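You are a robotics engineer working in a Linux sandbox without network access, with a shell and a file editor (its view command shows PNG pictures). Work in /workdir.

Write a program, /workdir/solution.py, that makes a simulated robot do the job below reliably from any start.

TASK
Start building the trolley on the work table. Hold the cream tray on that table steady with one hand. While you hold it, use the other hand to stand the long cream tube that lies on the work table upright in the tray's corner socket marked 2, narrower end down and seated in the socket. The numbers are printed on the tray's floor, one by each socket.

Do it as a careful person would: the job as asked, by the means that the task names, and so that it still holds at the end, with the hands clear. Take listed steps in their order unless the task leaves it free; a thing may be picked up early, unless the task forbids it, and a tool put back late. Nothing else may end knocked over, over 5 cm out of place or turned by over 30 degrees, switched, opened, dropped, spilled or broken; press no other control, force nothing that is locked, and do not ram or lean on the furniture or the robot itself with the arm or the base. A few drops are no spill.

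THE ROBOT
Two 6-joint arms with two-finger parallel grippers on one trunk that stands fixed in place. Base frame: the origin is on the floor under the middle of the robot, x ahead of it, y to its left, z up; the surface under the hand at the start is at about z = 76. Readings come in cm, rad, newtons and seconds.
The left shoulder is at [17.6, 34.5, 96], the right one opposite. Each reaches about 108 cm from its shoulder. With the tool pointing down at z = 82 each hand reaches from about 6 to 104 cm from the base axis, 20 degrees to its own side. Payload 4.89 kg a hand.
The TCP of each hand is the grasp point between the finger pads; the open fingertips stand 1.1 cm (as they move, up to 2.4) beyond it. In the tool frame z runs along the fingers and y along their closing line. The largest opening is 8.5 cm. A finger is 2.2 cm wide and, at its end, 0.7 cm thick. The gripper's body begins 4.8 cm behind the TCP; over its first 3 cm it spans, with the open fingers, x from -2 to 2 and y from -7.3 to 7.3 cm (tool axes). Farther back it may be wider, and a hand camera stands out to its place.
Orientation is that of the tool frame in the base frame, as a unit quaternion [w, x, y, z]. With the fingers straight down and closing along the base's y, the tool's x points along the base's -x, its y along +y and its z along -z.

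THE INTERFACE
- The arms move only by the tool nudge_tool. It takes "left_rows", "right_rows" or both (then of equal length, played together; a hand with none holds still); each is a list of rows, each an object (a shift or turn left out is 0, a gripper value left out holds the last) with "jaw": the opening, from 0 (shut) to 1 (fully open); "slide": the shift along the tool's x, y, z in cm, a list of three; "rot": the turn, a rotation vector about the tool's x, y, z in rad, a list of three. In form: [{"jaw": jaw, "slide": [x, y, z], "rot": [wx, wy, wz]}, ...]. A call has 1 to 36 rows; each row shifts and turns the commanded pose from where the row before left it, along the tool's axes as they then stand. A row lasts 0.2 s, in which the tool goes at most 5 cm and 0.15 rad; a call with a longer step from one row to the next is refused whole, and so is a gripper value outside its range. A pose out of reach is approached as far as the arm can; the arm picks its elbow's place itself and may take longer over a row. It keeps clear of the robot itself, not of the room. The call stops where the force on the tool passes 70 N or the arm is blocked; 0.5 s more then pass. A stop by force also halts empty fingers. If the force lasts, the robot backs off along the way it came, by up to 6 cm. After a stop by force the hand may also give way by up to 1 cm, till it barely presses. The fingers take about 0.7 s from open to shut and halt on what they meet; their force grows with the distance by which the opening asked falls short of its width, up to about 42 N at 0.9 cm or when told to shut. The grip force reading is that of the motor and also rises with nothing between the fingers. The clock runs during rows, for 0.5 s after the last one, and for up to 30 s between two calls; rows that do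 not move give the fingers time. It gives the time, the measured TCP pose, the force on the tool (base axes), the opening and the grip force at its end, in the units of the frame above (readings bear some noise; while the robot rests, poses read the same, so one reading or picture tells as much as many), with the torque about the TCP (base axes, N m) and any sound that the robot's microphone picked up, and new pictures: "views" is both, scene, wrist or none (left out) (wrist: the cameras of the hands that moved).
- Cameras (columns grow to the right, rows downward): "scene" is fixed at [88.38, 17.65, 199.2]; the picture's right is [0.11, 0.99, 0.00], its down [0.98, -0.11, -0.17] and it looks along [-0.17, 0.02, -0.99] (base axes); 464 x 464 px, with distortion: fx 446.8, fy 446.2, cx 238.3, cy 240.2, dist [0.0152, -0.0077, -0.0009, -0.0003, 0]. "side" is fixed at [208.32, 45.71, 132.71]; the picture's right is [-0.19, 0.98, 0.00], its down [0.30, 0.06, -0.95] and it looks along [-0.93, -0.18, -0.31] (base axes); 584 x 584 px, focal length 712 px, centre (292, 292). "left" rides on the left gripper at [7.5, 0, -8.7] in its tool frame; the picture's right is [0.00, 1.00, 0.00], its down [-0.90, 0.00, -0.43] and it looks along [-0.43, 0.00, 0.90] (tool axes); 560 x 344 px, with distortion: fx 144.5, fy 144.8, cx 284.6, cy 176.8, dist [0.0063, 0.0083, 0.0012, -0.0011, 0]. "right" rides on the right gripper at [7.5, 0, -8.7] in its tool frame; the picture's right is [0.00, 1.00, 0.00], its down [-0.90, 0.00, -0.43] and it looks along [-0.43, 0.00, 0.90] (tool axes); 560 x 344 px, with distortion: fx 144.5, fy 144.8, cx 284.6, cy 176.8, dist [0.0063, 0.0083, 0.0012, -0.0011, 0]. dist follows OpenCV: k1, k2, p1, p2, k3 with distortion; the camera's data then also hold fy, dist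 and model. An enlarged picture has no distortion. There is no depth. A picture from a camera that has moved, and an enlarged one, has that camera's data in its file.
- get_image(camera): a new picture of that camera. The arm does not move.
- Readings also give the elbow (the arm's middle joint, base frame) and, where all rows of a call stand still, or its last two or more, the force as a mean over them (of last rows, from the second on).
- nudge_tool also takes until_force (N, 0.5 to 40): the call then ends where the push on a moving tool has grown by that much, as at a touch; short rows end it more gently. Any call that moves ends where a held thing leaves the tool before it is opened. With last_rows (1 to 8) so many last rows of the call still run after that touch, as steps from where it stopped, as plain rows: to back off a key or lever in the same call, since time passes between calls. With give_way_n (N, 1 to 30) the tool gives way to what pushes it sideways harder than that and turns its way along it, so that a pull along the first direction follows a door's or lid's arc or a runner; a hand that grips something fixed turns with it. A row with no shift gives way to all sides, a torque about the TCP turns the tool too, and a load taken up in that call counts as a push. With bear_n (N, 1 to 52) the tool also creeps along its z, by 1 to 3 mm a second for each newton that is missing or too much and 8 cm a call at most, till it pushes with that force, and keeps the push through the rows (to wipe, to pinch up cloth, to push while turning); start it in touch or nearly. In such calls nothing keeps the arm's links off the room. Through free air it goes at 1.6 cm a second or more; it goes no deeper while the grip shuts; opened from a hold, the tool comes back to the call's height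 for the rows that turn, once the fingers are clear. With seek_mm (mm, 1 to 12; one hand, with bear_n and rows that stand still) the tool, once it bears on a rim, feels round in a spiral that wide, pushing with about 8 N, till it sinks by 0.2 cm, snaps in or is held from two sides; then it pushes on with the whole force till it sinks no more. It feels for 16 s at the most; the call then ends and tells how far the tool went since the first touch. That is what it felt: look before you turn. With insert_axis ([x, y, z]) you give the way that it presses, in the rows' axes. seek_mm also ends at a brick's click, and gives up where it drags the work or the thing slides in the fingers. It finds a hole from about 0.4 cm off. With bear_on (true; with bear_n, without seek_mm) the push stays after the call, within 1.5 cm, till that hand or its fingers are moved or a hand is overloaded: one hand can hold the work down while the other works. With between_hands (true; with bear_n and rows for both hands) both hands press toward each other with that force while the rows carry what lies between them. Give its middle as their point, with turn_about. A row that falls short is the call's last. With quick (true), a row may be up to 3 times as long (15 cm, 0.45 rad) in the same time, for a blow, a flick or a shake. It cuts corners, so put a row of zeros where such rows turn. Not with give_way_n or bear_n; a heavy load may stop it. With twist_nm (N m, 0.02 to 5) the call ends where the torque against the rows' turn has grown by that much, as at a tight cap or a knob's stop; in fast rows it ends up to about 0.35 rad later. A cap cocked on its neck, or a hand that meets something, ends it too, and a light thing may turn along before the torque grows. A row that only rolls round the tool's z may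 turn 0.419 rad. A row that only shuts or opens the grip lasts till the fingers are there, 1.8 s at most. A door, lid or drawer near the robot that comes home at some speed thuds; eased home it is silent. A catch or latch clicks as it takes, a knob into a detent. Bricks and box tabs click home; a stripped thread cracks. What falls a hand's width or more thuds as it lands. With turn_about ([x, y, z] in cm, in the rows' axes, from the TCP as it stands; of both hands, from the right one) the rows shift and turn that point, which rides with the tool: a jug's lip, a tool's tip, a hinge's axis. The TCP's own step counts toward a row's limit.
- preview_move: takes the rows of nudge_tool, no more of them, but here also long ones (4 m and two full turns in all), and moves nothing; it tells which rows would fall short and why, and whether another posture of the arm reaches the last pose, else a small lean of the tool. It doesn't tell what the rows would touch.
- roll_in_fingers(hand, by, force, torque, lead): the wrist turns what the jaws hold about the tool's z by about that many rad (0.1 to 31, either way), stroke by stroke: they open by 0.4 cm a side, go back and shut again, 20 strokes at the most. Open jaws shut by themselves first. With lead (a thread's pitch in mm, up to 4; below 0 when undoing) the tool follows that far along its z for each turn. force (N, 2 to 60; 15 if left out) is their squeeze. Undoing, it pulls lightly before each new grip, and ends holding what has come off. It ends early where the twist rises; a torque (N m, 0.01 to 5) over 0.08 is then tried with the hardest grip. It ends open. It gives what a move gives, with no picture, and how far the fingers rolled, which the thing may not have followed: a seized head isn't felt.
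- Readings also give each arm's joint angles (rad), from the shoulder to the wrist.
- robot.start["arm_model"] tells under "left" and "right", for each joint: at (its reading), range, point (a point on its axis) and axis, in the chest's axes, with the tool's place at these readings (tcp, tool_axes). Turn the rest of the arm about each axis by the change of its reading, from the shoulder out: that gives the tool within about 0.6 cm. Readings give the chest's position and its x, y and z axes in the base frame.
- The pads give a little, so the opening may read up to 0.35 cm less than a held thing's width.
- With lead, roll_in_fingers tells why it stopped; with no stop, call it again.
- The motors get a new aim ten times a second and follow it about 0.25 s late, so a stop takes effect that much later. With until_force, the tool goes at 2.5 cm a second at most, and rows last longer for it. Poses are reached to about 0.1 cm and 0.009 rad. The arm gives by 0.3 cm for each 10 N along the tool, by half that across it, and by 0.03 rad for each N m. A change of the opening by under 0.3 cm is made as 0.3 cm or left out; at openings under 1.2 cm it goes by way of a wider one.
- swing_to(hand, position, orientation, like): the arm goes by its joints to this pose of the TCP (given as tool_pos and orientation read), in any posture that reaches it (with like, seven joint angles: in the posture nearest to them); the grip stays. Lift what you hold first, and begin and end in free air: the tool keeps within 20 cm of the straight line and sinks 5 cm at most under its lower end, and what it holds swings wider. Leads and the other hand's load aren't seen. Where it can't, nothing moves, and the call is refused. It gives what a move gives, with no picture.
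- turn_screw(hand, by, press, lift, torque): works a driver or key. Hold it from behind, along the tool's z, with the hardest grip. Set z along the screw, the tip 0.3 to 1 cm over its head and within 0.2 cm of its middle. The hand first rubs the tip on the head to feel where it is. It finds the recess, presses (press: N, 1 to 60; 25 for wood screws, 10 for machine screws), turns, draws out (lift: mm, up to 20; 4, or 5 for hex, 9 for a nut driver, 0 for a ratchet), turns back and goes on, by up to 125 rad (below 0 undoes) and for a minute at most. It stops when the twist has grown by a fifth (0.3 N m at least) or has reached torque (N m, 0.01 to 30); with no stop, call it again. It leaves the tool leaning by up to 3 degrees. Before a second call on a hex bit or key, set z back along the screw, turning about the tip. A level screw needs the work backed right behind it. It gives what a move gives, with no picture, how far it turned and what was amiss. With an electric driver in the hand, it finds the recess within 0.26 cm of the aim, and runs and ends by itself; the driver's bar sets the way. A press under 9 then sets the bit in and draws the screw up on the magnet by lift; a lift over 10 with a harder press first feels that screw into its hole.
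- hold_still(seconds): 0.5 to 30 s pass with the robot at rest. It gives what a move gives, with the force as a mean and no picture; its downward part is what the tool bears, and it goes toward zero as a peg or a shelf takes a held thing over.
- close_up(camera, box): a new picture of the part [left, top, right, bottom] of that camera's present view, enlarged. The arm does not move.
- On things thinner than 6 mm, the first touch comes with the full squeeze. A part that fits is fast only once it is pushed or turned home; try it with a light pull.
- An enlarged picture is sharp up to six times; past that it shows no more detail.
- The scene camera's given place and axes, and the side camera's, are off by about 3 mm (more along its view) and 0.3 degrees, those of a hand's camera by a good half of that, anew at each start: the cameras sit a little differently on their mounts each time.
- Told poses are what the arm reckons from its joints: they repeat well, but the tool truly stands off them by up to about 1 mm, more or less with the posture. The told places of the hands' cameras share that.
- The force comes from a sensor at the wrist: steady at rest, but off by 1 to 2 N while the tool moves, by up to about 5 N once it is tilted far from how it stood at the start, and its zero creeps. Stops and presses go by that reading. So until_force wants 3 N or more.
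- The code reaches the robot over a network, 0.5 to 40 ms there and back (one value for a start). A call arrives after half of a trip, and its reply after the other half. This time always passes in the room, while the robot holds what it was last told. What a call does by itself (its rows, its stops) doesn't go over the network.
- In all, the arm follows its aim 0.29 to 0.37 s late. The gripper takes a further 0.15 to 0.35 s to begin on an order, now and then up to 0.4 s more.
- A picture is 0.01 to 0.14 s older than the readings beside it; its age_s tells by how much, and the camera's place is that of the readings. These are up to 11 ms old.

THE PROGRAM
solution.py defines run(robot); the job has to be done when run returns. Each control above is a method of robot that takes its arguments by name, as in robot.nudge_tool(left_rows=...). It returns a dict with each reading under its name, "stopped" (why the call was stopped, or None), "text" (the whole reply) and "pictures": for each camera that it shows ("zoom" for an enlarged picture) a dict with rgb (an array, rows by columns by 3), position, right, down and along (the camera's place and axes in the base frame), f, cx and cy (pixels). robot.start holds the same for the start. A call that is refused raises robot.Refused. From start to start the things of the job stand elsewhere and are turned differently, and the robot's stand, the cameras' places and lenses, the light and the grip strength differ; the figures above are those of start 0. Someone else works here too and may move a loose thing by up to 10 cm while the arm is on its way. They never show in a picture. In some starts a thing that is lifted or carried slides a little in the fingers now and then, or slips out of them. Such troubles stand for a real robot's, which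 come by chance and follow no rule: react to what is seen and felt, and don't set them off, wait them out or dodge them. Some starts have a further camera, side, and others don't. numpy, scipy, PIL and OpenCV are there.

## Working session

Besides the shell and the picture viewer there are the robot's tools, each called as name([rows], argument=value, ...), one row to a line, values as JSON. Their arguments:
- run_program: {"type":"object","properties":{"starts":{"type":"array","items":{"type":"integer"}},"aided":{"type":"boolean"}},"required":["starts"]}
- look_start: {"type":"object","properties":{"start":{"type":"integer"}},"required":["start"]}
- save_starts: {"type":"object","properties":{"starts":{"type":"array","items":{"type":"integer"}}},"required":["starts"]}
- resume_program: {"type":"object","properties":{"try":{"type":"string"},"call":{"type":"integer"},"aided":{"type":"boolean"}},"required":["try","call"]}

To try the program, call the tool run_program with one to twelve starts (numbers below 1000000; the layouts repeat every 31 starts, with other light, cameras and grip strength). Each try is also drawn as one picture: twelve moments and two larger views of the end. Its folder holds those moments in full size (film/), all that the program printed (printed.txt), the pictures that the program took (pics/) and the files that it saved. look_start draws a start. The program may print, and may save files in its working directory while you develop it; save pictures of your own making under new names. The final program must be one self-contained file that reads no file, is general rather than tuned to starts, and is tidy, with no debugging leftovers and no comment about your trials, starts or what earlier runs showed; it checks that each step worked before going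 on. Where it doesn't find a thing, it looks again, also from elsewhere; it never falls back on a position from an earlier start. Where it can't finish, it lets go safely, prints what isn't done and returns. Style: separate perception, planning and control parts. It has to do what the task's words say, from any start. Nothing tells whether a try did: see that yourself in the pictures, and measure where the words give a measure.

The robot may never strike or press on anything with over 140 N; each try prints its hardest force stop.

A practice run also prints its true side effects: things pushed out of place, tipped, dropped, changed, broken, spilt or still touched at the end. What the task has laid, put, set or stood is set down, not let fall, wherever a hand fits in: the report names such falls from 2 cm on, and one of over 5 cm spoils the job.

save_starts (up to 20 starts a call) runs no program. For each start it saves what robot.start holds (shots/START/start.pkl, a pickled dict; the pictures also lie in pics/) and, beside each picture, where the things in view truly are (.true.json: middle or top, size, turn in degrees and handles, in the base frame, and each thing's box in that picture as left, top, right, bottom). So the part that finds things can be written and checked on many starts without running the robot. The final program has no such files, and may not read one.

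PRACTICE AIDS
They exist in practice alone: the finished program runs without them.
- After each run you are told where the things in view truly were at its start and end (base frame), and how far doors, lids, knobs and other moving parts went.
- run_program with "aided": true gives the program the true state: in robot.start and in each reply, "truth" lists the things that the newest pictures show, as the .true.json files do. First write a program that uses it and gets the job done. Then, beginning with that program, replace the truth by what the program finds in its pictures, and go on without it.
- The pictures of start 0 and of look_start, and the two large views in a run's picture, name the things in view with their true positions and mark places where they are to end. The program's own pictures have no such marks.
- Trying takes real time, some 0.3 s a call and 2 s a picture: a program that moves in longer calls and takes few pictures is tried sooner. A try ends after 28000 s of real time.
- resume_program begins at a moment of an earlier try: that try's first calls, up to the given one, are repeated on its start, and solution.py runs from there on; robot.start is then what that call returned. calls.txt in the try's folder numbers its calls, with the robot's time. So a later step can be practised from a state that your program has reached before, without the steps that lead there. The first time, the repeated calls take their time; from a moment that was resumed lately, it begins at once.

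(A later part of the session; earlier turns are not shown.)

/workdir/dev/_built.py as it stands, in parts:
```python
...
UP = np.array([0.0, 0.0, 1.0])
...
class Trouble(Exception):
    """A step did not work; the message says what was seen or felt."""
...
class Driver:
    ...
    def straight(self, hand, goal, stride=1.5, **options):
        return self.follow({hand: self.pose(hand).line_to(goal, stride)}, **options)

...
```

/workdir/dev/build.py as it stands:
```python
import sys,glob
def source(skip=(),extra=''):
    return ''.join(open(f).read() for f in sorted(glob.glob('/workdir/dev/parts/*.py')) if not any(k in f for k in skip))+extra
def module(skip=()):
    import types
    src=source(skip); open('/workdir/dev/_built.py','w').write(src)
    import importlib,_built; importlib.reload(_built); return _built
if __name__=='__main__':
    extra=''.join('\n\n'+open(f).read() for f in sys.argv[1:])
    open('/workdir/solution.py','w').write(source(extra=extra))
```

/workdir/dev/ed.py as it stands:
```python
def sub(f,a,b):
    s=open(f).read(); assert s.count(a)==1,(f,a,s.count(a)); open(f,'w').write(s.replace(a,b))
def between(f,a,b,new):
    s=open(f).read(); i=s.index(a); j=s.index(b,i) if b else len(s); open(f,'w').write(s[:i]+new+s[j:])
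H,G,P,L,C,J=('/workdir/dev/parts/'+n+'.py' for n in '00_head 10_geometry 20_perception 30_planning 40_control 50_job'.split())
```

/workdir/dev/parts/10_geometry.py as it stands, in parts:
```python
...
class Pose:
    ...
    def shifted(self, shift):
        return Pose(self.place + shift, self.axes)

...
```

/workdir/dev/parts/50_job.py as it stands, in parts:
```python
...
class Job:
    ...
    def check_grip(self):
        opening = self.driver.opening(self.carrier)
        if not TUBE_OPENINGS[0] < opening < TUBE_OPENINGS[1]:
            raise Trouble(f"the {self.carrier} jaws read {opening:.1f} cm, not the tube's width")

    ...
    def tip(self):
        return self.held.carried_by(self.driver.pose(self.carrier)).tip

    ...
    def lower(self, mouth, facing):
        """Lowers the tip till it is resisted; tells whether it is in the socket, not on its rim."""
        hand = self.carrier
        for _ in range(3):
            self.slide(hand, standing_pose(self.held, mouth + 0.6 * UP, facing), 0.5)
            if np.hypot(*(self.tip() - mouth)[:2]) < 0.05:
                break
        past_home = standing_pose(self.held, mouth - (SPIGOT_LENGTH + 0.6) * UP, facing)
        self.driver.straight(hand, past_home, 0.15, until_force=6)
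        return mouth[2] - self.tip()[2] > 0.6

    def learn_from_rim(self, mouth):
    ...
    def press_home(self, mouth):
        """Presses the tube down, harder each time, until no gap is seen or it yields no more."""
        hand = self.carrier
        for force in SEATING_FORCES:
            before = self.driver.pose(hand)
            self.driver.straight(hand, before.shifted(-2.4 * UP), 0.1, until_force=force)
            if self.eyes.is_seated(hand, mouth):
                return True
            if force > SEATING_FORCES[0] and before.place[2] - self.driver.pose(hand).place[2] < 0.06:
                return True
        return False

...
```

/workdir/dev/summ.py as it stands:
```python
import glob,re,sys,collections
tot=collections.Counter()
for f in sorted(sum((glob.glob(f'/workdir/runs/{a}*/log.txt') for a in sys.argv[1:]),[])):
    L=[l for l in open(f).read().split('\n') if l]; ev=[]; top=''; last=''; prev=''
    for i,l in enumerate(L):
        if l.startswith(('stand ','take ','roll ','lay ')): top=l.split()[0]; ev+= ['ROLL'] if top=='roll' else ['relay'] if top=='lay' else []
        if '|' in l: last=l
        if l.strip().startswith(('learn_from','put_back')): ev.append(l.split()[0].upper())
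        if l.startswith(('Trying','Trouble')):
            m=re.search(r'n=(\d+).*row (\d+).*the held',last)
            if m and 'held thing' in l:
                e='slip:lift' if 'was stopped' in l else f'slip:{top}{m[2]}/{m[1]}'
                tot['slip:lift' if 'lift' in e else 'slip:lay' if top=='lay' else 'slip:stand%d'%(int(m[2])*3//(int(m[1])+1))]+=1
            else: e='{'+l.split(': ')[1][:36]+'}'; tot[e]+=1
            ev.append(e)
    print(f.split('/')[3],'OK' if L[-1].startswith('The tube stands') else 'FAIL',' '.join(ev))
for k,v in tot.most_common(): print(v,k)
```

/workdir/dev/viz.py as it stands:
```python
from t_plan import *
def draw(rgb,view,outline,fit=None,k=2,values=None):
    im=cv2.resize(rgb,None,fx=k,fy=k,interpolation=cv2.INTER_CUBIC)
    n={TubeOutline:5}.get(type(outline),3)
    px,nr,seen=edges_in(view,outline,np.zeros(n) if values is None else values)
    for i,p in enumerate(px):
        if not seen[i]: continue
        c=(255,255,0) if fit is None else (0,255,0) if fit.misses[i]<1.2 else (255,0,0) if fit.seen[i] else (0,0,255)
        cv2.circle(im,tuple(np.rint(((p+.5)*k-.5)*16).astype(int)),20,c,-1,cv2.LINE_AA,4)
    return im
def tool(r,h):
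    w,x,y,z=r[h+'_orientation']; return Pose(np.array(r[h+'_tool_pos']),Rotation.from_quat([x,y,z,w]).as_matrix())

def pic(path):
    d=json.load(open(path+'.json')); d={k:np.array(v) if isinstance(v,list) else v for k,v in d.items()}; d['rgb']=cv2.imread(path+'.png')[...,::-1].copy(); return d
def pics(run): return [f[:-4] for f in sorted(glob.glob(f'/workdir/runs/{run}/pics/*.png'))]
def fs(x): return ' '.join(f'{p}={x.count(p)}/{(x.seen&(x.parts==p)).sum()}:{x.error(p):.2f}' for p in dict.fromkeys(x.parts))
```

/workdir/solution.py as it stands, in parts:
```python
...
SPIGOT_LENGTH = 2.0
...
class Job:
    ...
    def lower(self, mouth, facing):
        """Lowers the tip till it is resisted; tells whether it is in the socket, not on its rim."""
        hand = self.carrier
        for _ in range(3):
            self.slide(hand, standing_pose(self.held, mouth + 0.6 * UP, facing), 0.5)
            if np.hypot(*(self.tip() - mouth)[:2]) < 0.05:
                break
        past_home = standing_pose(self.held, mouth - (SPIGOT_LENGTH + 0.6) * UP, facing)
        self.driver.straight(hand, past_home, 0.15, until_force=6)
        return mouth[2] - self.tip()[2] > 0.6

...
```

```bash
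cd /workdir/dev; cat t_plan4.py; cat exp7.py; grep -v refine ../runs/024_start28/log.txt | head -60
```

```text
from viz import *
class Free:
    def around(self,p): return np.minimum(p[...,0]-self.edge,30)
for s in range(31):
    d=load(s); Pl=Planner(d); tray,tube=true_things(truth(s))
    R=Free(); R.edge=tube.middle[0]-22
    t0=time.time(); opts=[]
    for h in HANDS:
        r=Pl.roles(tray,h)
        if r: g=Pl.standing_grip(h,tube,tray); opts.append((r.cost+(0 if g else RELAY_COST),r,g))
    _,r,g=min(opts,key=lambda e:e[0]); line=f'{s} {r.stander} c{r.cost:.1f} f{np.degrees(r.facing):.0f}'
    def go(h,a,b,held):
        A=Pl.arms[h]; o=other_hand(h)
        w=Pl.route(h,A.joints(a),A.joints(b),Pl.arms[o].body(Pl.arms[o].park),held)
        ps=Pl.poses_along(h,w,3.0,0.1)
        return f' [wp {len(w)} rows {len(ps)} zmax {max(p.place[2] for p in ps):.0f}]'
    if not g:
        h,g,pl=Pl.relay(tube,tray,R,r.stander)
        line+=f' relay {np.degrees(azimuth(pl.heading)):.0f}'; tube=pl; g=STANDING_GRIP
    way=Pl.raising_poses(r.stander,g.held,tray,r.facing)
    if way:
        a,b=(g.held.carried_by(p) for p in way); line+=f' elev {np.degrees(np.arcsin(-a.heading[2])):.0f} out {tray.distance_outside(b.tip+np.array([[0],[12],[24]])*level(r.facing)).round()} to {np.linalg.norm(b.tip-tray.socket):.0f}'
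    ps=[g.pose(tube).shifted(9*UP)]+way+[waiting_pose(g.held,tray,r.facing,r.waiting_tilt)]
    for a,b in zip(ps,ps[1:]): line+=go(r.stander,a,b,g.held)
    print(line,f'{time.time()-t0:.1f}s')
def _stage():
    state={'n':0}
    mode=[None]
    g=Job.hold_tray
    def hold_tray(self,roles):
        k=int(abs(self.tray.middle[0])*10)%3
        if state['n']==0:
            state['n']=1; print('STAGE',k)
            if k==0:      # sinks while waiting
                self.driver._nudge(**{f'{self.carrier}_rows':[{'jaw':3.9/8.5},{},{'jaw':0},{},{}]})
                self.measure_held()
            elif k==1:    # believed tray is 7 cm off along the held wall
                self.tray=self.tray.moved(7*level(azimuth(roles.hold.pose(self.tray).axes[:,0])))
            else:
                t=g(self,roles); l=Job.lower
                def lower(self,mouth,facing):
                    Job.lower=l
                    self.driver._nudge(**{f'{self.carrier}_rows':[{'jaw':3.9/8.5},{},{'jaw':0},{},{}]})
                    return l(self,mouth,facing)
                Job.lower=lower
                return t
        return g(self,roles)
    Job.hold_tray=hold_tray
_stage()
withdraw 
  | t=2.9 left n=11 [41.38, 62.0, 107.93] F=[0.1, 0.7, 0.2] w=8.53 g=0.1 
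  | t=6.4 right n=14 [41.42, -61.94, 107.96] F=[0.2, 0.4, -0.4] w=8.53 g=0.2 
survey 
  # pic 1 scene f=484
    # pic 2 scene f=772
  find_tray -> Tray([90.24 29.9 ],126.6,s=[80.01  1.75])
    # pic 3 scene f=1459
  find_tube -> (Tube([60.88 -5.55 77.76],[-0.83   0.558  0.   ]), Room)
  withdraw 
stand Roles(right,31,0.44) Grip(12.0,30,1,8.5)
  take right Grip(12.0,30,1,8.5)
    | t=11.7 right n=3 [41.42, -61.93, 107.97] F=[0.4, 0.9, 0.0] w=8.53 g=0.1 
    | t=16.2 right n=19 [71.07, -12.34, 87.79] F=[-0.7, 1.8, -0.5] w=8.53 g=0.1 
      # pic 4 right f=415
    tube_under -> Tube([61.28 -5.45 77.76],[-0.828  0.561  0.   ])
    | t=19.9 right n=12 [71.21, -12.17, 82.26] F=[-1.3, 1.7, 0.0] w=8.53 g=0.2 
      # pic 5 right f=310
    tube_under -> None
Trouble: the tube is no longer where it was seen.
withdraw 
  | t=22.1 right n=4 [71.23, -12.18, 87.5] F=[-1.2, 2.0, -0.5] w=8.53 g=0.1 
  | t=26.6 right n=19 [41.24, -61.89, 108.04] F=[0.5, 0.6, 0.2] w=8.53 g=0.0 
survey 
  # pic 6 scene f=484
    # pic 7 scene f=772
  find_tray -> Tray([90.24 29.9 ],126.6,s=[80.01  1.75])
    # pic 8 scene f=1482
  find_tube -> (Tube([58.14  2.49 77.76],[-0.722  0.692  0.   ]), Room)
  withdraw 
stand Roles(right,31,0.44) Grip(12.0,30,1,8.5)
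  take right Grip(12.0,30,1,8.5)
    | t=31.7 right n=3 [41.27, -61.87, 108.05] F=[0.4, 0.6, 0.7] w=8.53 g=0.0 
    | t=36.4 right n=20 [66.92, -5.85, 87.71] F=[-2.4, 1.4, 0.0] w=8.53 g=0.1 
      # pic 9 right f=415
    tube_under -> Tube([58.59  2.54 77.76],[-0.72   0.694  0.   ])
    | t=39.9 right n=11 [67.21, -5.85, 82.31] F=[-1.3, 2.2, -0.7] w=8.53 g=0.1 
      # pic 10 right f=312
    tube_under -> Tube([58.59  2.53 77.76],[-0.719  0.695  0.   ])
    | t=42.8 right n=8 [67.27, -5.79, 78.7] F=[-1.7, 2.3, 0.3] w=8.53 g=0.0 
      # pic 11 right f=245
    tube_under -> Tube([58.6   2.52 77.76],[-0.72   0.694  0.   ])
    | t=45.0 right n=3 [67.27, -5.79, 78.73] F=[-2.1, 2.0, 0.5] w=3.48 g=30.6 
    | t=47.1 right n=7 [67.2, -5.78, 87.71] F=[-2.0, 1.6, -0.5] w=0.0 g=24.0 stopped in row 7 (right hand): the held 
Trouble: the right hand was stopped: stopped in row 7 (right hand): the held thing left the tool; the commanded pose is now the measured one.
withdraw 
  | t=48.4 right n=3 [67.2, -5.78, 87.72] F=[-1.6, 1.6, -0.3] w=0.0 g=23.7 
  | t=50.3 right n=3 [67.2, -5.78, 87.72] F=[-1.6, 2.1, -0.3] w=4.97 g=0.1 
  | t=55.0 right n=20 [41.32, -61.91, 107.9] F=[0.2, 0.6, -0.4] w=4.97 g=0.1 
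survey 
  # pic 12 scene f=484
    # pic 13 scene f=772
  find_tray -> Tray([90.24 29.9 ],126.6,s=[80.01  1.75])
    # pic 14 scene f=1491
  find_tube -> (Tube([57.72  3.79 77.76],[-0.713  0.701  0.   ]), Room)
  withdraw 
stand Roles(right,31,0.44) Grip(12.0,30,1,8.5)
  take right Grip(12.0,30,1,8.5)
    | t=60.8 right n=3 [41.33, -61.91, 107.9] F=[0.3, 0.7, -0.1] w=8.53 g=0.0 
    | t=65.5 right n=20 [66.32, -4.61, 87.83] F=[-1.6, 2.4, -0.6] w=8.53 g=0.0 
```

```bash
cd /workdir/dev; timeout 550 python - < t_plan4.py; cat viz.py
```

```text
0 left c5.0 f-45 relay 90 elev 10 out [ -9. -18.  -8.] to 35 [wp 25 rows 18 zmax 89] [wp 25 rows 16 zmax 95] [wp 25 rows 11 zmax 96] 2.6s
1 left c1.7 f-49 relay -90 elev 10 out [-18. -14.  -4.] to 30 [wp 25 rows 27 zmax 89] [wp 25 rows 16 zmax 96] [wp 25 rows 9 zmax 96] 2.0s
2 left c0.5 f24 relay -90 elev 10 out [-10. -12.  -4.] to 20 [wp 25 rows 26 zmax 89] [wp 25 rows 16 zmax 96] [wp 25 rows 6 zmax 96] 1.7s
3 left c0.8 f16 relay -90 elev 10 out [ -9. -13.  -6.] to 20 [wp 25 rows 25 zmax 89] [wp 25 rows 16 zmax 96] [wp 25 rows 6 zmax 96] 2.1s
4 left c4.1 f-2 relay 90 elev 10 out [-16. -13.  -6.] to 30 [wp 25 rows 19 zmax 89] [wp 25 rows 16 zmax 95] [wp 25 rows 9 zmax 96] 2.9s
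5 right c0.4 f26 elev 25 out [ -8. -14.  -5.] to 26 [wp 25 rows 14 zmax 91] [wp 25 rows 14 zmax 96] [wp 25 rows 9 zmax 96] 0.7s
6 left c2.7 f-22 relay 90 elev 10 out [-18. -13.  -5.] to 30 [wp 25 rows 17 zmax 89] [wp 25 rows 16 zmax 95] [wp 25 rows 9 zmax 96] 2.0s
7 right c3.4 f57 [wp 25 rows 25 zmax 96] 0.4s
8 left c0.7 f23 relay -75 elev 10 out [-10. -12.  -5.] to 28 [wp 25 rows 25 zmax 89] [wp 25 rows 16 zmax 96] [wp 25 rows 9 zmax 96] 2.1s
9 right c1.0 f34 elev 40 out [  4.  -6. -16.] to 13 [wp 25 rows 16 zmax 94] [wp 25 rows 11 zmax 97] [wp 25 rows 6 zmax 96] 0.6s
10 left c0.4 f-8 relay 150 elev 10 out [-12. -11.  -4.] to 29 [wp 25 rows 17 zmax 89] [wp 25 rows 16 zmax 96] [wp 25 rows 9 zmax 96] 2.3s
11 right c0.7 f42 elev 40 out [  3.  -9. -17.] to 16 [wp 25 rows 17 zmax 94] [wp 25 rows 11 zmax 97] [wp 25 rows 8 zmax 96] 0.6s
12 right c0.3 f37 elev 25 out [ -5. -11. -13.] to 8 [wp 25 rows 16 zmax 91] [wp 25 rows 14 zmax 96] [wp 25 rows 5 zmax 96] 0.9s
13 right c2.2 f64 elev 40 out [ -8. -16. -11.] to 28 [wp 25 rows 21 zmax 94] [wp 25 rows 11 zmax 97] [wp 25 rows 9 zmax 96] 0.9s
14 left c0.4 f-9 relay 150 elev 10 out [-12. -11.  -4.] to 29 [wp 25 rows 16 zmax 89] [wp 25 rows 16 zmax 96] [wp 25 rows 9 zmax 96] 2.3s
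15 left c0.3 f3 relay -120 elev 10 out [ -9. -10.  -4.] to 27 [wp 25 rows 23 zmax 89] [wp 25 rows 16 zmax 96] [wp 25 rows 9 zmax 96] 2.2s
16 right c0.6 f22 elev 25 out [ -8. -12.  -4.] to 28 [wp 25 rows 15 zmax 91] [wp 25 rows 14 zmax 96] [wp 25 rows 10 zmax 96] 0.5s
17 left c4.8 f-26 relay 90 elev 10 out [-18. -12.  -6.] to 30 [wp 25 rows 18 zmax 89] [wp 25 rows 16 zmax 95] [wp 25 rows 9 zmax 96] 2.2s
18 left c0.7 f9 relay -90 elev 10 out [-11. -11.  -7.] to 31 [wp 25 rows 23 zmax 89] [wp 25 rows 16 zmax 96] [wp 25 rows 10 zmax 96] 1.6s
19 left c1.9 f10 relay -75 elev 25 out [ -7. -17. -10.] to 25 [wp 25 rows 23 zmax 91] [wp 25 rows 14 zmax 96] [wp 25 rows 8 zmax 96] 1.9s
20 right c0.5 f36 elev 40 out [ -5. -13. -10.] to 15 [wp 25 rows 17 zmax 94] [wp 25 rows 11 zmax 97] [wp 25 rows 6 zmax 96] 0.7s
21 left c0.5 f-5 relay 165 elev 10 out [-12. -11.  -4.] to 29 [wp 25 rows 16 zmax 89] [wp 25 rows 16 zmax 96] [wp 25 rows 9 zmax 96] 1.9s
22 left c0.8 f15 relay -90 elev 10 out [ -9. -17. -11.] to 29 [wp 25 rows 23 zmax 89] [wp 25 rows 16 zmax 95] [wp 25 rows 9 zmax 96] 1.9s
23 right c1.1 f25 elev 40 out [ -8. -13.  -6.] to 28 [wp 25 rows 15 zmax 94] [wp 25 rows 11 zmax 97] [wp 25 rows 10 zmax 96] 0.5s
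24 left c2.8 f-38 relay -90 elev 10 out [-15. -14.  -7.] to 32 [wp 25 rows 25 zmax 89] [wp 25 rows 16 zmax 95] [wp 25 rows 10 zmax 96] 1.8s
25 left c0.3 f10 relay 135 elev 10 out [-11. -14.  -4.] to 28 [wp 25 rows 20 zmax 89] [wp 25 rows 16 zmax 96] [wp 25 rows 9 zmax 96] 2.2s
26 right c0.3 f36 elev 40 out [ -9. -14. -17.] to 12 [wp 25 rows 17 zmax 94] [wp 25 rows 11 zmax 97] [wp 25 rows 5 zmax 96] 0.8s
27 right c3.2 f49 elev 40 out [  0. -11. -15.] to 36 [wp 25 rows 19 zmax 94] [wp 25 rows 11 zmax 97] [wp 25 rows 12 zmax 96] 0.5s
28 right c0.4 f30 elev 40 out [ -6. -10.  -8.] to 11 [wp 25 rows 16 zmax 94] [wp 25 rows 11 zmax 97] [wp 25 rows 5 zmax 96] 0.9s
29 left c0.5 f-5 relay 120 elev 10 out [ -9. -10.  -6.] to 29 [wp 25 rows 19 zmax 89] [wp 25 rows 16 zmax 96] [wp 25 rows 9 zmax 96] 2.0s
30 left c0.6 f10 relay -90 elev 10 out [ -7. -14.  -5.] to 24 [wp 25 rows 26 zmax 89] [wp 25 rows 16 zmax 95] [wp 25 rows 8 zmax 96] 1.7s
from t_plan import *
def draw(rgb,view,outline,fit=None,k=2,values=None):
    im=cv2.resize(rgb,None,fx=k,fy=k,interpolation=cv2.INTER_CUBIC)
    n={TubeOutline:5}.get(type(outline),3)
    px,nr,seen=edges_in(view,outline,np.zeros(n) if values is None else values)
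    for i,p in enumerate(px):
        if not seen[i]: continue
        c=(255,255,0) if fit is None else (0,255,0) if fit.misses[i]<1.2 else (255,0,0) if fit.seen[i] else (0,0,255)
        cv2.circle(im,tuple(np.rint(((p+.5)*k-.5)*16).astype(int)),20,c,-1,cv2.LINE_AA,4)
    return im
def tool(r,h):
    w,x,y,z=r[h+'_orientation']; return Pose(np.array(r[h+'_tool_pos']),Rotation.from_quat([x,y,z,w]).as_matrix())

def pic(path):
    d=json.load(open(path+'.json')); d={k:np.array(v) if isinstance(v,list) else v for k,v in d.items()}; d['rgb']=cv2.imread(path+'.png')[...,::-1].copy(); return d
def pics(run): return [f[:-4] for f in sorted(glob.glob(f'/workdir/runs/{run}/pics/*.png'))]
def fs(x): return ' '.join(f'{p}={x.count(p)}/{(x.seen&(x.parts==p)).sum()}:{x.error(p):.2f}' for p in dict.fromkeys(x.parts))
```

```bash
cd /workdir/dev; python - <<'E'
from ed import *
sub(J,'''        self.driver.straight(hand, past_home, 0.15, until_force=6)
        return mouth[2] - self.tip()[2] > 0.6
''','''        resisted = self.driver.straight(hand, past_home, 0.15, until_force=6)
        self.check_grip()
        if not resisted:
            raise Trouble("the tube's tip meets nothing where the socket should be")
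        return mouth[2] - self.tip()[2] > 0.6
''')
sub(J,'''            self.driver.straight(hand, before.shifted(-2.4 * UP), 0.1, until_force=force)
            if self.eyes''','''            self.driver.straight(hand, before.shifted(-2.4 * UP), 0.1, until_force=force)
            self.check_grip()
            if self.eyes''')
E
grep -h -A12 "^ *lower" ../runs/02[123]_*/log.txt | grep -B1 "lower ->" | grep "|" | awk '{print ($0 ~ /stopped|ended|push/) ? "stop" : "none"}' | sort | uniq -c;  grep -h -A12 "^ *lower" ../runs/021_start11[23]/log.txt | cut -c1-170; grep -h -A8 "^ *press_home [^-]" ../runs/02[123]_*/log.txt | grep "|" | grep -o "w=[0-9.]*" | sort | uniq -c
```

```text
     42 stop
    lower [91.15 68.71 80.66] 0.19
      | t=98.8 left n=5 [89.85, 68.24, 93.34] F=[-0.2, -1.3, 1.0] w=3.46 g=25.2 
      | t=103.3 left n=22 [89.82, 68.2, 91.09] F=[0.5, -1.3, 1.4] w=3.46 g=25.1 stopped in row 20 (left hand): the force
    lower -> True
  enter -> [91.15 68.71 80.66]
  press_home [91.15 68.71 80.66]
    | t=108.0 left n=25 [89.86, 68.27, 90.57] F=[0.4, -1.2, 4.0] w=3.46 g=25.1 stopped in row 21 (left hand): the force
      # pic 17 left f=746
      gap_darkness -> 0.33
    is_seated -> True
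  press_home -> True
  | t=109.9 left n=3 [89.82, 68.17, 90.45] F=[-0.4, -1.3, 1.2] w=8.51 g=0.0 
  | t=112.5 left n=10 [81.0, 66.57, 93.53] F=[-0.2, -1.6, 1.2] w=8.51 g=0.0 
withdraw 
  | t=114.3 right n=3 [70.64, 29.77, 79.78] F=[-1.8, -2.3, 1.5] w=4.99 g=0.0 
  | t=116.1 right n=6 [70.69, 29.78, 87.51] F=[-2.2, -2.2, 0.7] w=4.99 g=0.0 
--
    lower [84.84  1.78 80.56] 0.62
      | t=54.0 right n=6 [83.32, 0.96, 93.49] F=[-1.9, -1.5, -1.1] w=3.43 g=36.0 
      | t=56.7 right n=22 [83.3, 0.91, 92.58] F=[-1.6, -0.9, -0.6] w=3.43 g=35.3 stopped in row 11 (right hand): the forc
    lower -> False
    learn_from_rim [84.84  1.78 80.56]
    is_caught 3.20
      | t=60.0 right n=13 [83.33, 0.93, 95.71] F=[-1.4, -1.2, -1.5] w=3.43 g=36.0 
    is_caught -> False
    | t=60.8 right n=1 [83.3, 0.92, 95.66] F=[-1.4, -0.9, -1.8] w=3.43 g=36.1 
      # pic 11 right f=486
      refine -> Fit([84.85  1.77 80.56] ring=54/60:0.48 bore=29/30:0.47)
      refine -> Fit(Tube([84.76  1.86 83.66],[-0.003  0.001 -1.   ]) body=1/4:1.59 spigot=12/12:0.16 collar=0/0:2.00 tip=11/11:0.55 butt=0/0:2.00)
    mouth_and_tip -> ([84.85  1.77 80.56], True)
    lower [84.85  1.77 80.56] 0.62
      | t=63.1 right n=6 [83.34, 0.82, 93.19] F=[-1.6, -1.4, -1.1] w=3.43 g=35.2 
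      | t=64.0 right n=1 [83.29, 0.91, 93.17] F=[-1.9, -1.4, -1.4] w=3.43 g=35.5 
      | t=64.8 right n=1 [83.3, 0.91, 93.16] F=[-1.9, -1.2, -1.6] w=3.43 g=35.4 
      | t=69.0 right n=22 [83.36, 0.88, 90.99] F=[-0.3, -1.0, -2.3] w=3.43 g=36.3 stopped in row 18 (right hand): the forc
    lower -> True
  enter -> [84.85  1.77 80.56]
  press_home [84.85  1.77 80.56]
    | t=73.3 right n=25 [83.42, 0.89, 90.53] F=[-0.2, -1.2, 0.1] w=3.43 g=35.9 stopped in row 19 (right hand): the forc
      # pic 12 right f=696
      gap_darkness -> 0.26
    is_seated -> True
  press_home -> True
  | t=75.4 right n=3 [83.35, 0.88, 90.47] F=[-1.6, -1.6, -1.2] w=8.47 g=0.1 
  | t=78.0 right n=10 [76.0, -4.31, 93.43] F=[-1.0, -1.2, -1.2] w=8.47 g=0.0 
withdraw 
  | t=79.7 left n=3 [66.54, 32.85, 79.83] F=[-0.1, 0.3, 0.5] w=5.09 g=0.1 
  | t=81.5 left n=6 [66.56, 32.81, 87.49] F=[-0.2, -0.2, -0.2] w=5.09 g=0.1 
      7 w=3.43
     12 w=3.44
      3 w=3.45
      7 w=3.46
      1 w=3.47
      3 w=3.48
      2 w=3.49
      1 w=3.5
      2 w=8.47
     10 w=8.48
     30 w=8.51
     14 w=8.52
     16 w=8.53
```

```bash
cd /workdir/dev; python - <<'E'
from ed import *
sub(J,'(SPIGOT_LENGTH + 0.6) * UP','(SPIGOT_LENGTH + 1.2) * UP')
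E
python build.py dbg.py; tail -5 ../solution.py
```

```text
    v=View.__init__
    def vi(self,p,c):
        v(self,p,c); pics[0]+=1; print('  '*depth[0]+f'# pic {pics[0]} {c} f={p["f"]:.0f}')
    View.__init__=vi
_dbg()
```

run_program(starts=[148,149,150,151,152,153,154,155,156,157,158,159])

```text
start 148: the program ran to its end; ended at 166 s after 77 calls; force stops 0; side effects: none; picture: runs/025_start148/film.png
truly, at the start (base frame, cm): base tray middle [84.3, 30.2, 78.3], turned 18.0 degrees; trolley post middle [75.2, -15.1, 77.7], turned -124.0 degrees; base tray socket number 2 top [107.8, 11.6, 78.5], turned 18.0 degrees
truly, at the end (base frame, cm): base tray middle [84.3, 30.1, 78.3], turned 18.0 degrees; trolley post middle [107.6, 11.3, 95.5], turned 79.0 degrees; base tray socket number 2 top [107.6, 11.3, 78.5], turned 18.0 degrees

start 149: the program ran to its end; ended at 144 s after 68 calls; force stops 0; side effects: none; picture: runs/025_start149/film.png
truly, at the start (base frame, cm): base tray middle [69.3, 21.5, 78.3], turned 111.0 degrees; trolley post middle [50.2, -30.1, 77.7], turned -124.0 degrees; base tray socket number 2 top [86.7, 45.9, 78.5], turned 111.0 degrees
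truly, at the end (base frame, cm): base tray middle [69.3, 21.5, 78.3], turned 111.0 degrees; trolley post middle [86.7, 45.9, 95.5], turned -92.0 degrees; base tray socket number 2 top [86.7, 45.9, 78.5], turned 111.0 degrees

start 150: the program ran to its end; ended at 78 s after 39 calls; force stops 0; side effects: none; picture: runs/025_start150/film.png
truly, at the start (base frame, cm): base tray middle [83.3, 32.8, 78.3], turned -77.0 degrees; trolley post middle [70.2, -10.1, 77.7], turned -124.0 degrees; base tray socket number 2 top [62.6, 11.1, 78.5], turned -77.0 degrees
truly, at the end (base frame, cm): base tray middle [83.3, 32.8, 78.3], turned -77.0 degrees; trolley post middle [62.5, 11.2, 95.5], turned 28.0 degrees; base tray socket number 2 top [62.5, 11.2, 78.5], turned -77.0 degrees

start 151: the program ran to its end; ended at 208 s after 100 calls; force stops 0; side effects: none; picture: runs/025_start151/film.png
truly, at the start (base frame, cm): base tray middle [89.9, 30.2, 78.3], turned -155.0 degrees; trolley post middle [80.2, -15.1, 77.7], turned -124.0 degrees; base tray socket number 2 top [64.4, 46.0, 78.5], turned -155.0 degrees
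truly, at the end (base frame, cm): base tray middle [89.8, 30.1, 78.3], turned -155.0 degrees; trolley post middle [64.4, 45.9, 95.5], turned -63.0 degrees; base tray socket number 2 top [64.4, 45.9, 78.5], turned -155.0 degrees

start 152: the program ran to its end; ended at 79 s after 38 calls; force stops 0; side effects: none; picture: runs/025_start152/film.png
truly, at the start (base frame, cm): base tray middle [90.1, 29.5, 78.3], turned -53.0 degrees; trolley post middle [75.2, -15.1, 77.7], turned -124.0 degrees; base tray socket number 2 top [79.9, 1.3, 78.5], turned -53.0 degrees
truly, at the end (base frame, cm): base tray middle [89.9, 29.6, 78.3], turned -54.0 degrees; trolley post middle [79.6, 1.5, 95.5], turned 21.0 degrees; base tray socket number 2 top [79.6, 1.5, 78.5], turned -54.0 degrees

start 153: the program ran to its end; ended at 212 s after 109 calls; force stops 0; side effects: none; picture: runs/025_start153/film.png
truly, at the start (base frame, cm): base tray middle [75.2, 5.1, 78.3], turned 89.0 degrees; trolley post middle [50.2, -30.1, 77.7], turned -124.0 degrees; base tray socket number 2 top [100.6, 21.0, 78.5], turned 89.0 degrees
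truly, at the end (base frame, cm): base tray middle [75.2, 4.9, 78.3], turned 89.0 degrees; trolley post middle [100.5, 20.9, 95.5], turned -52.0 degrees; base tray socket number 2 top [100.5, 20.9, 78.5], turned 89.0 degrees

start 154: the program ran to its end; ended at 126 s after 57 calls; force stops 0; side effects: none; picture: runs/025_start154/film.png
truly, at the start (base frame, cm): base tray middle [84.8, 27.1, 78.3], turned 135.0 degrees; trolley post middle [75.2, -20.1, 77.7], turned -124.0 degrees; base tray socket number 2 top [90.7, 56.5, 78.5], turned 135.0 degrees
truly, at the end (base frame, cm): base tray middle [84.8, 27.2, 78.3], turned 135.0 degrees; trolley post middle [90.6, 56.6, 95.5], turned 1.0 degrees; base tray socket number 2 top [90.6, 56.6, 78.5], turned 135.0 degrees

start 155: the program ran to its end; ended at 144 s after 65 calls; force stops 0; side effects: none; picture: runs/025_start155/film.png
truly, at the start (base frame, cm): base tray middle [93.0, 37.2, 78.3], turned -6.0 degrees; trolley post middle [70.2, -15.1, 77.7], turned -124.0 degrees; base tray socket number 2 top [106.8, 10.6, 78.5], turned -6.0 degrees
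truly, at the end (base frame, cm): base tray middle [92.9, 36.8, 78.3], turned -6.0 degrees; trolley post middle [106.9, 10.3, 95.5], turned -55.0 degrees; base tray socket number 2 top [106.9, 10.3, 78.5], turned -6.0 degrees

start 156: the program ran to its end; ended at 163 s after 80 calls; force stops 0; side effects: none; picture: runs/025_start156/film.png
truly, at the start (base frame, cm): base tray middle [80.2, 36.0, 78.3], turned 20.0 degrees; trolley post middle [75.2, -15.1, 77.7], turned -124.0 degrees; base tray socket number 2 top [104.4, 18.3, 78.5], turned 20.0 degrees
truly, at the end (base frame, cm): base tray middle [80.2, 36.0, 78.3], turned 20.0 degrees; trolley post middle [104.3, 18.3, 95.5], turned -56.0 degrees; base tray socket number 2 top [104.3, 18.3, 78.5], turned 20.0 degrees

start 157: the program ran to its end; ended at 167 s after 73 calls; force stops 0; side effects: none; picture: runs/025_start157/film.png
truly, at the start (base frame, cm): base tray middle [79.3, 32.5, 78.3], turned 163.0 degrees; trolley post middle [80.2, -20.1, 77.7], turned -124.0 degrees; base tray socket number 2 top [70.7, 61.2, 78.5], turned 163.0 degrees
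truly, at the end (base frame, cm): base tray middle [79.2, 32.2, 78.3], turned 163.0 degrees; trolley post middle [70.5, 60.9, 95.5], turned 16.0 degrees; base tray socket number 2 top [70.5, 60.9, 78.5], turned 163.0 degrees

start 158: the program ran to its end; ended at 140 s after 63 calls; force stops 0; side effects: none; picture: runs/025_start158/film.png
truly, at the start (base frame, cm): base tray middle [87.2, 34.8, 78.3], turned 159.0 degrees; trolley post middle [75.2, -10.1, 77.7], turned -124.0 degrees; base tray socket number 2 top [80.7, 64.0, 78.5], turned 159.0 degrees
truly, at the end (base frame, cm): base tray middle [87.1, 34.7, 78.3], turned 159.0 degrees; trolley post middle [80.5, 64.0, 95.5], turned 7.0 degrees; base tray socket number 2 top [80.5, 64.0, 78.5], turned 159.0 degrees

start 159: the program ran to its end; ended at 435 s after 213 calls; force stops 0; side effects: none; picture: runs/025_start159/film.png
truly, at the start (base frame, cm): base tray middle [79.9, 42.0, 78.3], turned 50.0 degrees; trolley post middle [70.2, -15.1, 77.7], turned -124.0 degrees; base tray socket number 2 top [109.6, 38.3, 78.5], turned 50.0 degrees
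truly, at the end (base frame, cm): base tray middle [80.0, 41.9, 78.3], turned 50.0 degrees; trolley post middle [109.7, 38.3, 95.5], turned 42.0 degrees; base tray socket number 2 top [109.7, 38.3, 78.5], turned 50.0 degrees
```

```bash
cd /workdir/dev; python summ.py 025; cat ../runs/025_start159/printed.txt | head -30
```

```text
025_start148 OK {the tube is no longer where it was s} relay LEARN_FROM_RIM
025_start149 OK relay {the tube is no longer where it was s}
025_start150 OK 
025_start151 OK {the tube is no longer where it was s} slip:stand5/20 relay slip:stand18/22
025_start152 OK 
025_start153 OK relay slip:stand20/20 slip:lift slip:lift
025_start154 OK relay
025_start155 OK relay LEARN_FROM_RIM
025_start156 OK relay slip:lift
025_start157 OK {the tube is no longer where it was s} relay LEARN_FROM_RIM
025_start158 OK relay LEARN_FROM_RIM
025_start159 OK slip:lift slip:lift slip:lift relay slip:lift slip:lift slip:lift slip:lift slip:lift slip:lift slip:lift
13 slip:lift
4 {the tube is no longer where it was s}
2 slip:stand2
1 slip:stand0
```

View /workdir/runs/025_start159/film.png

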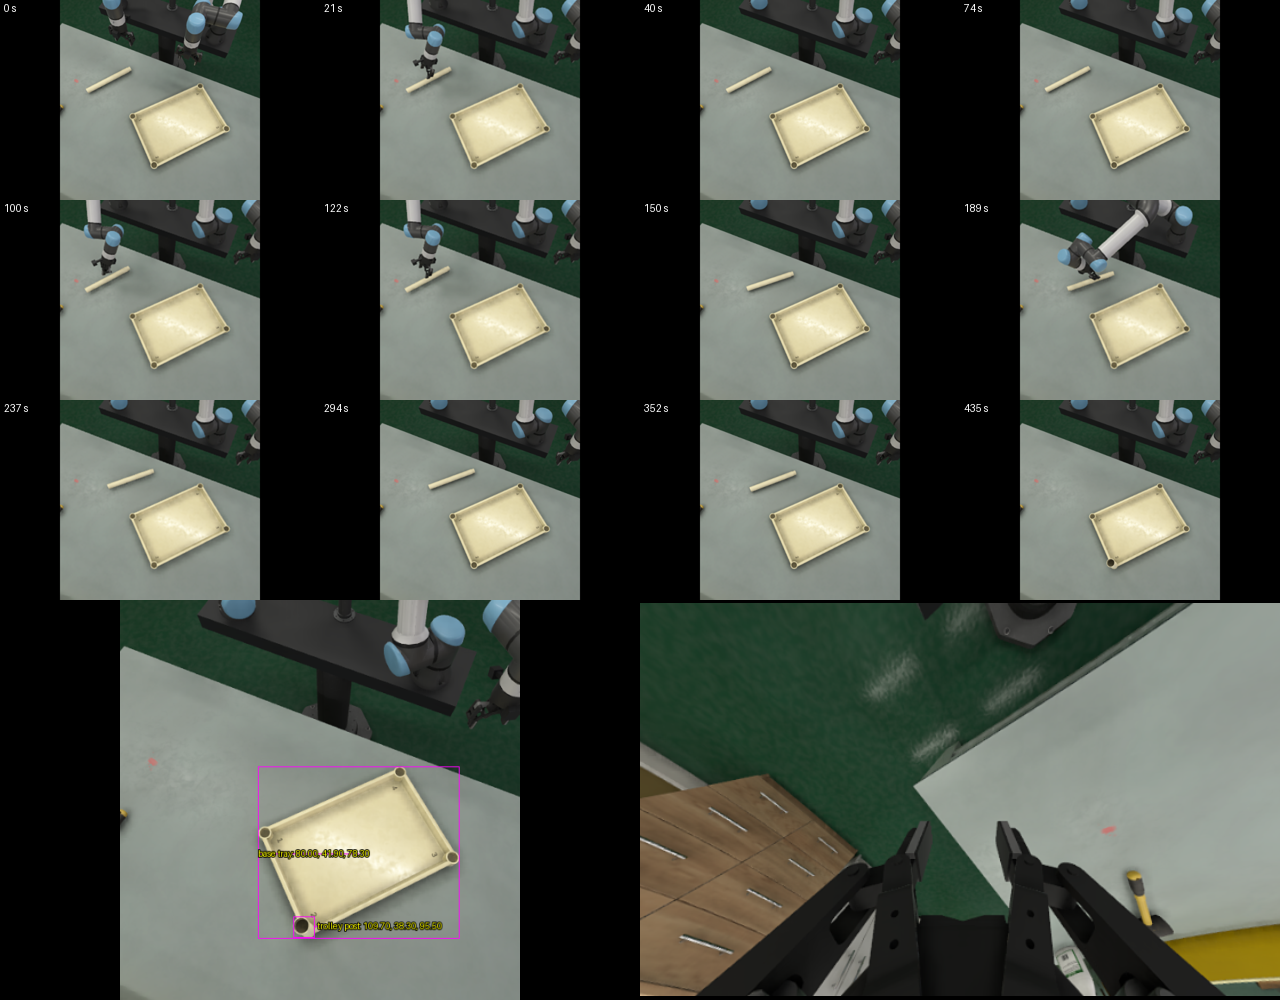

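```bash
cd /workdir/dev; grep -B2 "the held $" ../runs/025_start159/log.txt | cut -c1-150; echo; for f in ../runs/02[0-5]_*/log.txt; do grep -B1 "the held $" $f | grep -A1 "n=3" | grep "held" | sed -E 's/.*n=([0-9]+).*in row ([0-9]+).*/\2of\1/' ; done | sort | uniq -c
```

```text
  tube_under -> Tube([56.3  -5.64 77.76],[-0.829  0.559  0.   ])
  | t=28.9 right n=3 [70.44, -15.14, 78.75] F=[0.0, 0.8, -0.9] w=3.43 g=33.0 
  | t=31.1 right n=7 [70.43, -15.15, 87.8] F=[-0.3, 0.9, -1.7] w=0.0 g=26.1 stopped in row 7 (right hand): the held 
--
  tube_under -> Tube([56.36 -5.57 77.76],[-0.829  0.559  0.   ])
  | t=62.3 right n=3 [70.52, -15.09, 78.78] F=[0.0, 0.6, -1.3] w=3.43 g=33.5 
  | t=64.6 right n=7 [70.48, -15.09, 87.81] F=[0.2, 0.7, -1.5] w=0.0 g=26.0 stopped in row 7 (right hand): the held 
--
  tube_under -> Tube([56.17 -6.71 77.76],[-0.831  0.556  0.   ])
  | t=96.6 right n=3 [70.38, -16.17, 78.82] F=[0.5, 0.6, -1.1] w=3.46 g=33.2 
  | t=98.4 right n=7 [70.35, -16.11, 87.23] F=[-0.4, 1.4, -1.4] w=0.0 g=18.7 stopped in row 7 (right hand): the held 

      4 5of7
      1 6of6
      4 6of7
     11 7of7
```

```bash
cd /workdir/runs/025_start159; ls; sed -n 1,30p calls.txt | cut -c1-200
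```

```text
calls.txt
film
film.png
log.txt
pics
printed.txt
solution.py
1 2.7 s nudge_tool
2 6.9 s nudge_tool
3 6.9 s get_image
4 7.7 s close_up
5 9.7 s close_up
6 14.2 s nudge_tool
7 20.5 s nudge_tool
8 20.5 s close_up
9 24.0 s nudge_tool
10 24.0 s close_up
11 26.6 s nudge_tool
12 26.6 s close_up
13 28.9 s nudge_tool
14 31.1 s nudge_tool
15 32.4 s nudge_tool
16 34.2 s nudge_tool
17 40.5 s nudge_tool
18 40.5 s get_image
19 41.3 s close_up
20 43.2 s close_up
21 47.9 s nudge_tool
22 54.2 s nudge_tool
23 54.2 s close_up
24 57.6 s nudge_tool
25 57.6 s close_up
26 60.2 s nudge_tool
27 60.2 s close_up
28 62.3 s nudge_tool
29 64.6 s nudge_tool
30 65.9 s nudge_tool
```

```bash
cd /workdir/dev; grep -B1 "the held" ../runs/025_start159/log.txt | grep "|" | cut -c1-130; echo; for f in ../runs/02[0-5]_*/log.txt; do grep -B1 "|.*the held" $f | grep "|" | paste - - | sed -E 's/.*n=([0-9]+) .*g=([0-9.]+).*n=([0-9]+) \[[^,]*,[^,]*, ([0-9.]+)\].*w=([0-9.]+) g=([0-9.]+).*in row ([0-9]+).*/prev\1 g\2 \7of\3 z\4 w\5/' ; done | sort -k3 | awk '{printf "%s; ", $0} END {print ""}' | fold -w 200
```

```text
  | t=28.9 right n=3 [70.44, -15.14, 78.75] F=[0.0, 0.8, -0.9] w=3.43 g=33.0 
  | t=31.1 right n=7 [70.43, -15.15, 87.8] F=[-0.3, 0.9, -1.7] w=0.0 g=26.1 stopped in row 7 (right hand): the held 
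  | t=62.3 right n=3 [70.52, -15.09, 78.78] F=[0.0, 0.6, -1.3] w=3.43 g=33.5 
  | t=64.6 right n=7 [70.48, -15.09, 87.81] F=[0.2, 0.7, -1.5] w=0.0 g=26.0 stopped in row 7 (right hand): the held 
  | t=96.6 right n=3 [70.38, -16.17, 78.82] F=[0.5, 0.6, -1.1] w=3.46 g=33.2 
  | t=98.4 right n=7 [70.35, -16.11, 87.23] F=[-0.4, 1.4, -1.4] w=0.0 g=18.7 stopped in row 7 (right hand): the held 
    | t=168.4 left n=3 [61.62, 2.76, 78.81] F=[-1.4, -0.6, -1.0] w=3.46 g=32.1 
    | t=170.1 left n=7 [61.63, 2.77, 86.88] F=[-0.6, -0.8, -1.9] w=0.0 g=26.2 stopped in row 7 (left hand): the held t
    | t=197.9 left n=3 [61.52, 3.12, 78.69] F=[-1.1, 0.0, -1.3] w=3.43 g=32.2 
    | t=199.7 left n=7 [61.46, 3.14, 87.05] F=[-1.7, 0.2, -2.3] w=0.0 g=26.3 stopped in row 7 (left hand): the held t
    | t=226.5 left n=3 [59.72, 2.03, 78.72] F=[-1.0, -0.1, -0.7] w=3.43 g=32.2 
    | t=227.9 left n=7 [59.76, 2.03, 84.57] F=[-1.1, 0.0, -1.9] w=0.82 g=1.9 stopped in row 5 (left hand): the held t
    | t=255.2 left n=3 [59.84, 2.21, 78.85] F=[0.0, -0.6, -0.9] w=3.43 g=32.6 
    | t=257.0 left n=7 [59.94, 2.23, 87.23] F=[-1.0, 0.1, -1.9] w=0.0 g=26.7 stopped in row 7 (left hand): the held t
    | t=283.5 left n=3 [59.61, 2.65, 78.75] F=[-1.0, 0.8, -0.7] w=3.43 g=32.7 
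    | t=285.1 left n=7 [59.65, 2.72, 85.48] F=[-1.3, 0.4, -2.2] w=0.0 g=25.5 stopped in row 6 (left hand): the held t
    | t=312.4 left n=3 [59.61, 2.84, 78.78] F=[-1.6, 0.3, -0.8] w=3.43 g=32.3 
    | t=313.9 left n=7 [59.56, 2.81, 85.57] F=[-1.6, 0.8, -1.6] w=0.0 g=25.2 stopped in row 6 (left hand): the held t
    | t=341.4 left n=3 [60.64, 4.28, 78.77] F=[-0.7, 0.4, -1.3] w=3.46 g=32.8 
    | t=342.8 left n=6 [60.63, 4.23, 85.97] F=[-0.9, -0.3, -1.4] w=0.0 g=25.5 stopped in row 5 (left hand): the held t

prev20 g27.1 10of13 z88.72 w0.0; prev6 g27.3 11of23 z93.69 w0.0; prev20 g2.2 18of22 z88.48 w0.0; prev3 g32.8 5of6 z85.97 w0.0; prev3 g34.8 5of7 z84.49 w0.0; prev3 g32.2 5of7 z84.57 w0.82; prev3 g26.4 
5of7 z84.59 w0.0; prev3 g30.6 5of7 z84.6 w0.0; prev3 g26.8 5of7 z84.87 w0.0; prev6 g14.4 6of16 z88.79 w0.0; prev3 g27.9 6of7 z85.26 w0.0; prev3 g32.7 6of7 z85.48 w0.0; prev3 g31.0 6of7 z85.54 w0.0; pr
ev3 g32.3 6of7 z85.57 w0.0; prev3 g27.8 6of7 z85.83 w0.0; prev3 g30.8 6of7 z86.21 w0.0; prev3 g24.2 6of7 z86.28 w0.0; prev8 g32.2 7of17 z84.59 w0.0; prev3 g24.2 7of7 z86.47 w2.27; prev3 g32.1 7of7 z86
.88 w0.0; prev3 g32.2 7of7 z87.05 w0.0; prev3 g32.6 7of7 z87.23 w0.0; prev3 g33.2 7of7 z87.23 w0.0; prev3 g31.5 7of7 z87.45 w0.0; prev3 g38.3 7of7 z87.45 w0.0; prev3 g24.1 7of7 z87.57 w1.32; prev3 g25
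.5 7of7 z87.66 w2.35; prev3 g31.2 7of7 z87.7 w0.0; prev3 g30.6 7of7 z87.71 w0.0; prev3 g35.9 7of7 z87.75 w0.0; prev3 g31.3 7of7 z87.77 w1.57; prev3 g30.8 7of7 z87.79 w0.0; prev3 g23.7 7of7 z87.8 w0.0;
 prev3 g33.0 7of7 z87.8 w0.0; prev3 g33.5 7of7 z87.81 w0.0; prev3 g34.4 7of7 z87.81 w2.32; prev15 g1.7 8of16 z88.34 w0.0;   | t=98.8 left n=15 [69.09, 12.07, 87.48] F=[-0.6, 0.8, 0.3] w=0.0 g=21.3 sto
pped in row 5 (left hand): the held t	;   | t=136.1 left n=18 [72.76, 45.44, 95.51] F=[0.3, 1.6, -0.1] w=0.0 g=19.5 stopped in row 18 (left hand): the held  heard: thud	    | t=161.9 left n=3 [
81.31, 48.18, 81.05] F=[-1.0, -0.5, 0.1] w=3.44 g=24.7 ;   | t=167.9 left n=18 [73.58, 16.56, 94.53] F=[0.3, -0.2, -0.8] w=0.0 g=22.5 stopped in row 9 (left hand): the held t	    | t=193.8 left n=3 [
76.05, 16.0, 79.88] F=[-0.6, -0.4, 0.3] w=3.47 g=38.9 ;   | t=50.2 left n=19 [74.78, 13.33, 86.87] F=[-0.6, -0.6, 0.1] w=0.0 g=20.8 stopped in row 18 (left hand): the held 	    | t=77.5 left n=3 [7
1.28, 11.04, 79.86] F=[-0.2, 0.3, 0.3] w=3.47 g=38.6 ;   | t=68.3 left n=20 [77.54, 14.03, 88.64] F=[-0.2, 0.7, -0.2] w=0.0 g=21.9 stopped in row 20 (left hand): the held 	    | t=94.7 left n=3 [7
6.9, 14.74, 79.85] F=[0.3, 1.6, -0.9] w=3.47 g=30.0 ;   | t=150.4 left n=21 [77.23, 25.23, 87.07] F=[1.1, 1.6, -0.5] w=0.0 g=27.6 stopped in row 16 (left hand): the held 	;   | t=123.3 left n=23 
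[60.03, 1.76, 93.13] F=[-0.1, 0.1, 0.0] w=0.0 g=24.7 stopped in row 10 (left hand): the held 	;       | t=136.8 left n=36 [96.35, 28.09, 94.78] F=[-0.5, 1.0, 1.7] w=0.0 g=19.5 stopped in row 10 (lef
t hand): the held  heard: thud	;     | t=106.8 left n=6 [70.76, 10.72, 87.13] F=[-0.4, 0.2, 0.1] w=1.57 g=1.7 stopped in row 5 (left hand): the held t	    | t=133.3 left n=3 [70.67, 10.79, 79.93] F=[
-0.5, -0.3, 0.2] w=3.47 g=38.5 ;     | t=96.3 left n=6 [76.99, 14.76, 87.42] F=[-0.5, 1.1, 0.2] w=0.0 g=22.6 stopped in row 6 (left hand): the held t	    | t=123.1 left n=3 [76.61, 14.72, 79.86] F=[
0.2, 1.5, -0.9] w=3.45 g=29.8 ;     | t=163.6 left n=6 [81.33, 48.18, 90.02] F=[-0.5, -0.7, -0.2] w=0.0 g=14.6 stopped in row 6 (left hand): the held t	    | t=276.9 left n=3 [62.76, 67.07, 78.76] F=[
-1.7, -0.5, 0.6] w=3.48 g=24.6 ;     | t=278.5 left n=7 [62.77, 67.08, 85.84] F=[-1.7, -0.3, -0.1] w=0.92 g=2.2 stopped in row 6 (left hand): the held t	;     | t=135.0 left n=7 [70.65, 10.87, 
88.01] F=[-0.5, 0.1, -0.3] w=0.0 g=27.6 stopped in row 7 (left hand): the held t	  | t=165.5 left n=5 [76.72, 16.21, 86.53] F=[-0.7, -0.5, -0.4] w=3.44 g=38.8 ;     | t=79.3 left n=7 [71.26, 11
.02, 88.34] F=[-0.6, -0.1, 0.3] w=0.0 g=31.7 stopped in row 7 (left hand): the held t	    | t=105.4 left n=3 [70.81, 10.73, 79.95] F=[0.7, -0.6, 3.7] w=3.44 g=38.1 ;     | t=195.6 left n=7 [76.1, 15
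.99, 87.52] F=[-0.2, -0.1, -0.4] w=0.0 g=29.0 stopped in row 7 (left hand): the held t	;     | t=125.0 left n=7 [76.65, 14.65, 88.85] F=[0.6, 0.6, -0.7] w=1.03 g=1.9 stopped in row 7 (left hand): the
 held t	;   | t=54.7 right n=17 [70.17, -14.32, 87.65] F=[1.1, 0.8, 2.2] w=0.0 g=19.7 stopped in row 9 (right hand): the held 	  | t=131.8 left n=27 [79.44, 48.25, 86.89] F=[-0.3, -1.8, -0.2] w=3.44 
g=24.3 ;   | t=79.7 right n=17 [74.78, 5.72, 91.32] F=[-0.1, 0.1, -0.1] w=0.0 g=23.4 stopped in row 10 (right hand): the held	;   | t=27.3 right n=21 [55.25, -11.34, 91.0] F=[0.3, -0.4, -0.5] w=0.0 
g=17.3 stopped in row 6 (right hand): the held  heard: thud	;       | t=251.4 right n=23 [71.8, -18.38, 88.44] F=[-0.8, 1.1, 1.4] w=0.0 g=23.3 stopped in row 21 (right hand): the held	    | t=
277.1 right n=3 [70.12, -17.15, 78.73] F=[-1.2, 0.6, 0.6] w=3.48 g=32.4 ;   | t=75.3 right n=23 [80.75, -6.7, 92.45] F=[0.1, 0.4, -0.7] w=0.0 g=28.2 stopped in row 8 (right hand): the held 	    | t=
143.6 right n=3 [72.35, -12.08, 78.71] F=[0.4, 0.5, -0.6] w=3.46 g=35.7 ;   | t=50.5 right n=6 [74.06, -14.5, 87.8] F=[0.8, -0.9, 0.3] w=0.0 g=20.2 stopped in row 6 (right hand): the held 	    | t=
76.8 right n=3 [74.85, -15.75, 78.75] F=[-0.2, 1.2, -0.4] w=3.45 g=24.9 ;     | t=279.4 right n=7 [70.17, -17.17, 87.74] F=[-1.4, 0.9, -0.2] w=0.0 g=21.6 stopped in row 7 (right hand): the held 	
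    | t=304.9 right n=3 [71.69, -13.44, 78.78] F=[-0.1, 1.6, 0.5] w=3.43 g=32.7 ;     | t=306.8 right n=7 [71.67, -13.44, 87.74] F=[-0.8, 0.9, 0.0] w=0.0 g=23.9 stopped in row 7 (right hand): the held
 	;     | t=78.2 right n=7 [74.8, -15.77, 85.24] F=[-0.5, 0.8, -0.2] w=0.0 g=19.7 stopped in row 6 (right hand): the held 	; 
```

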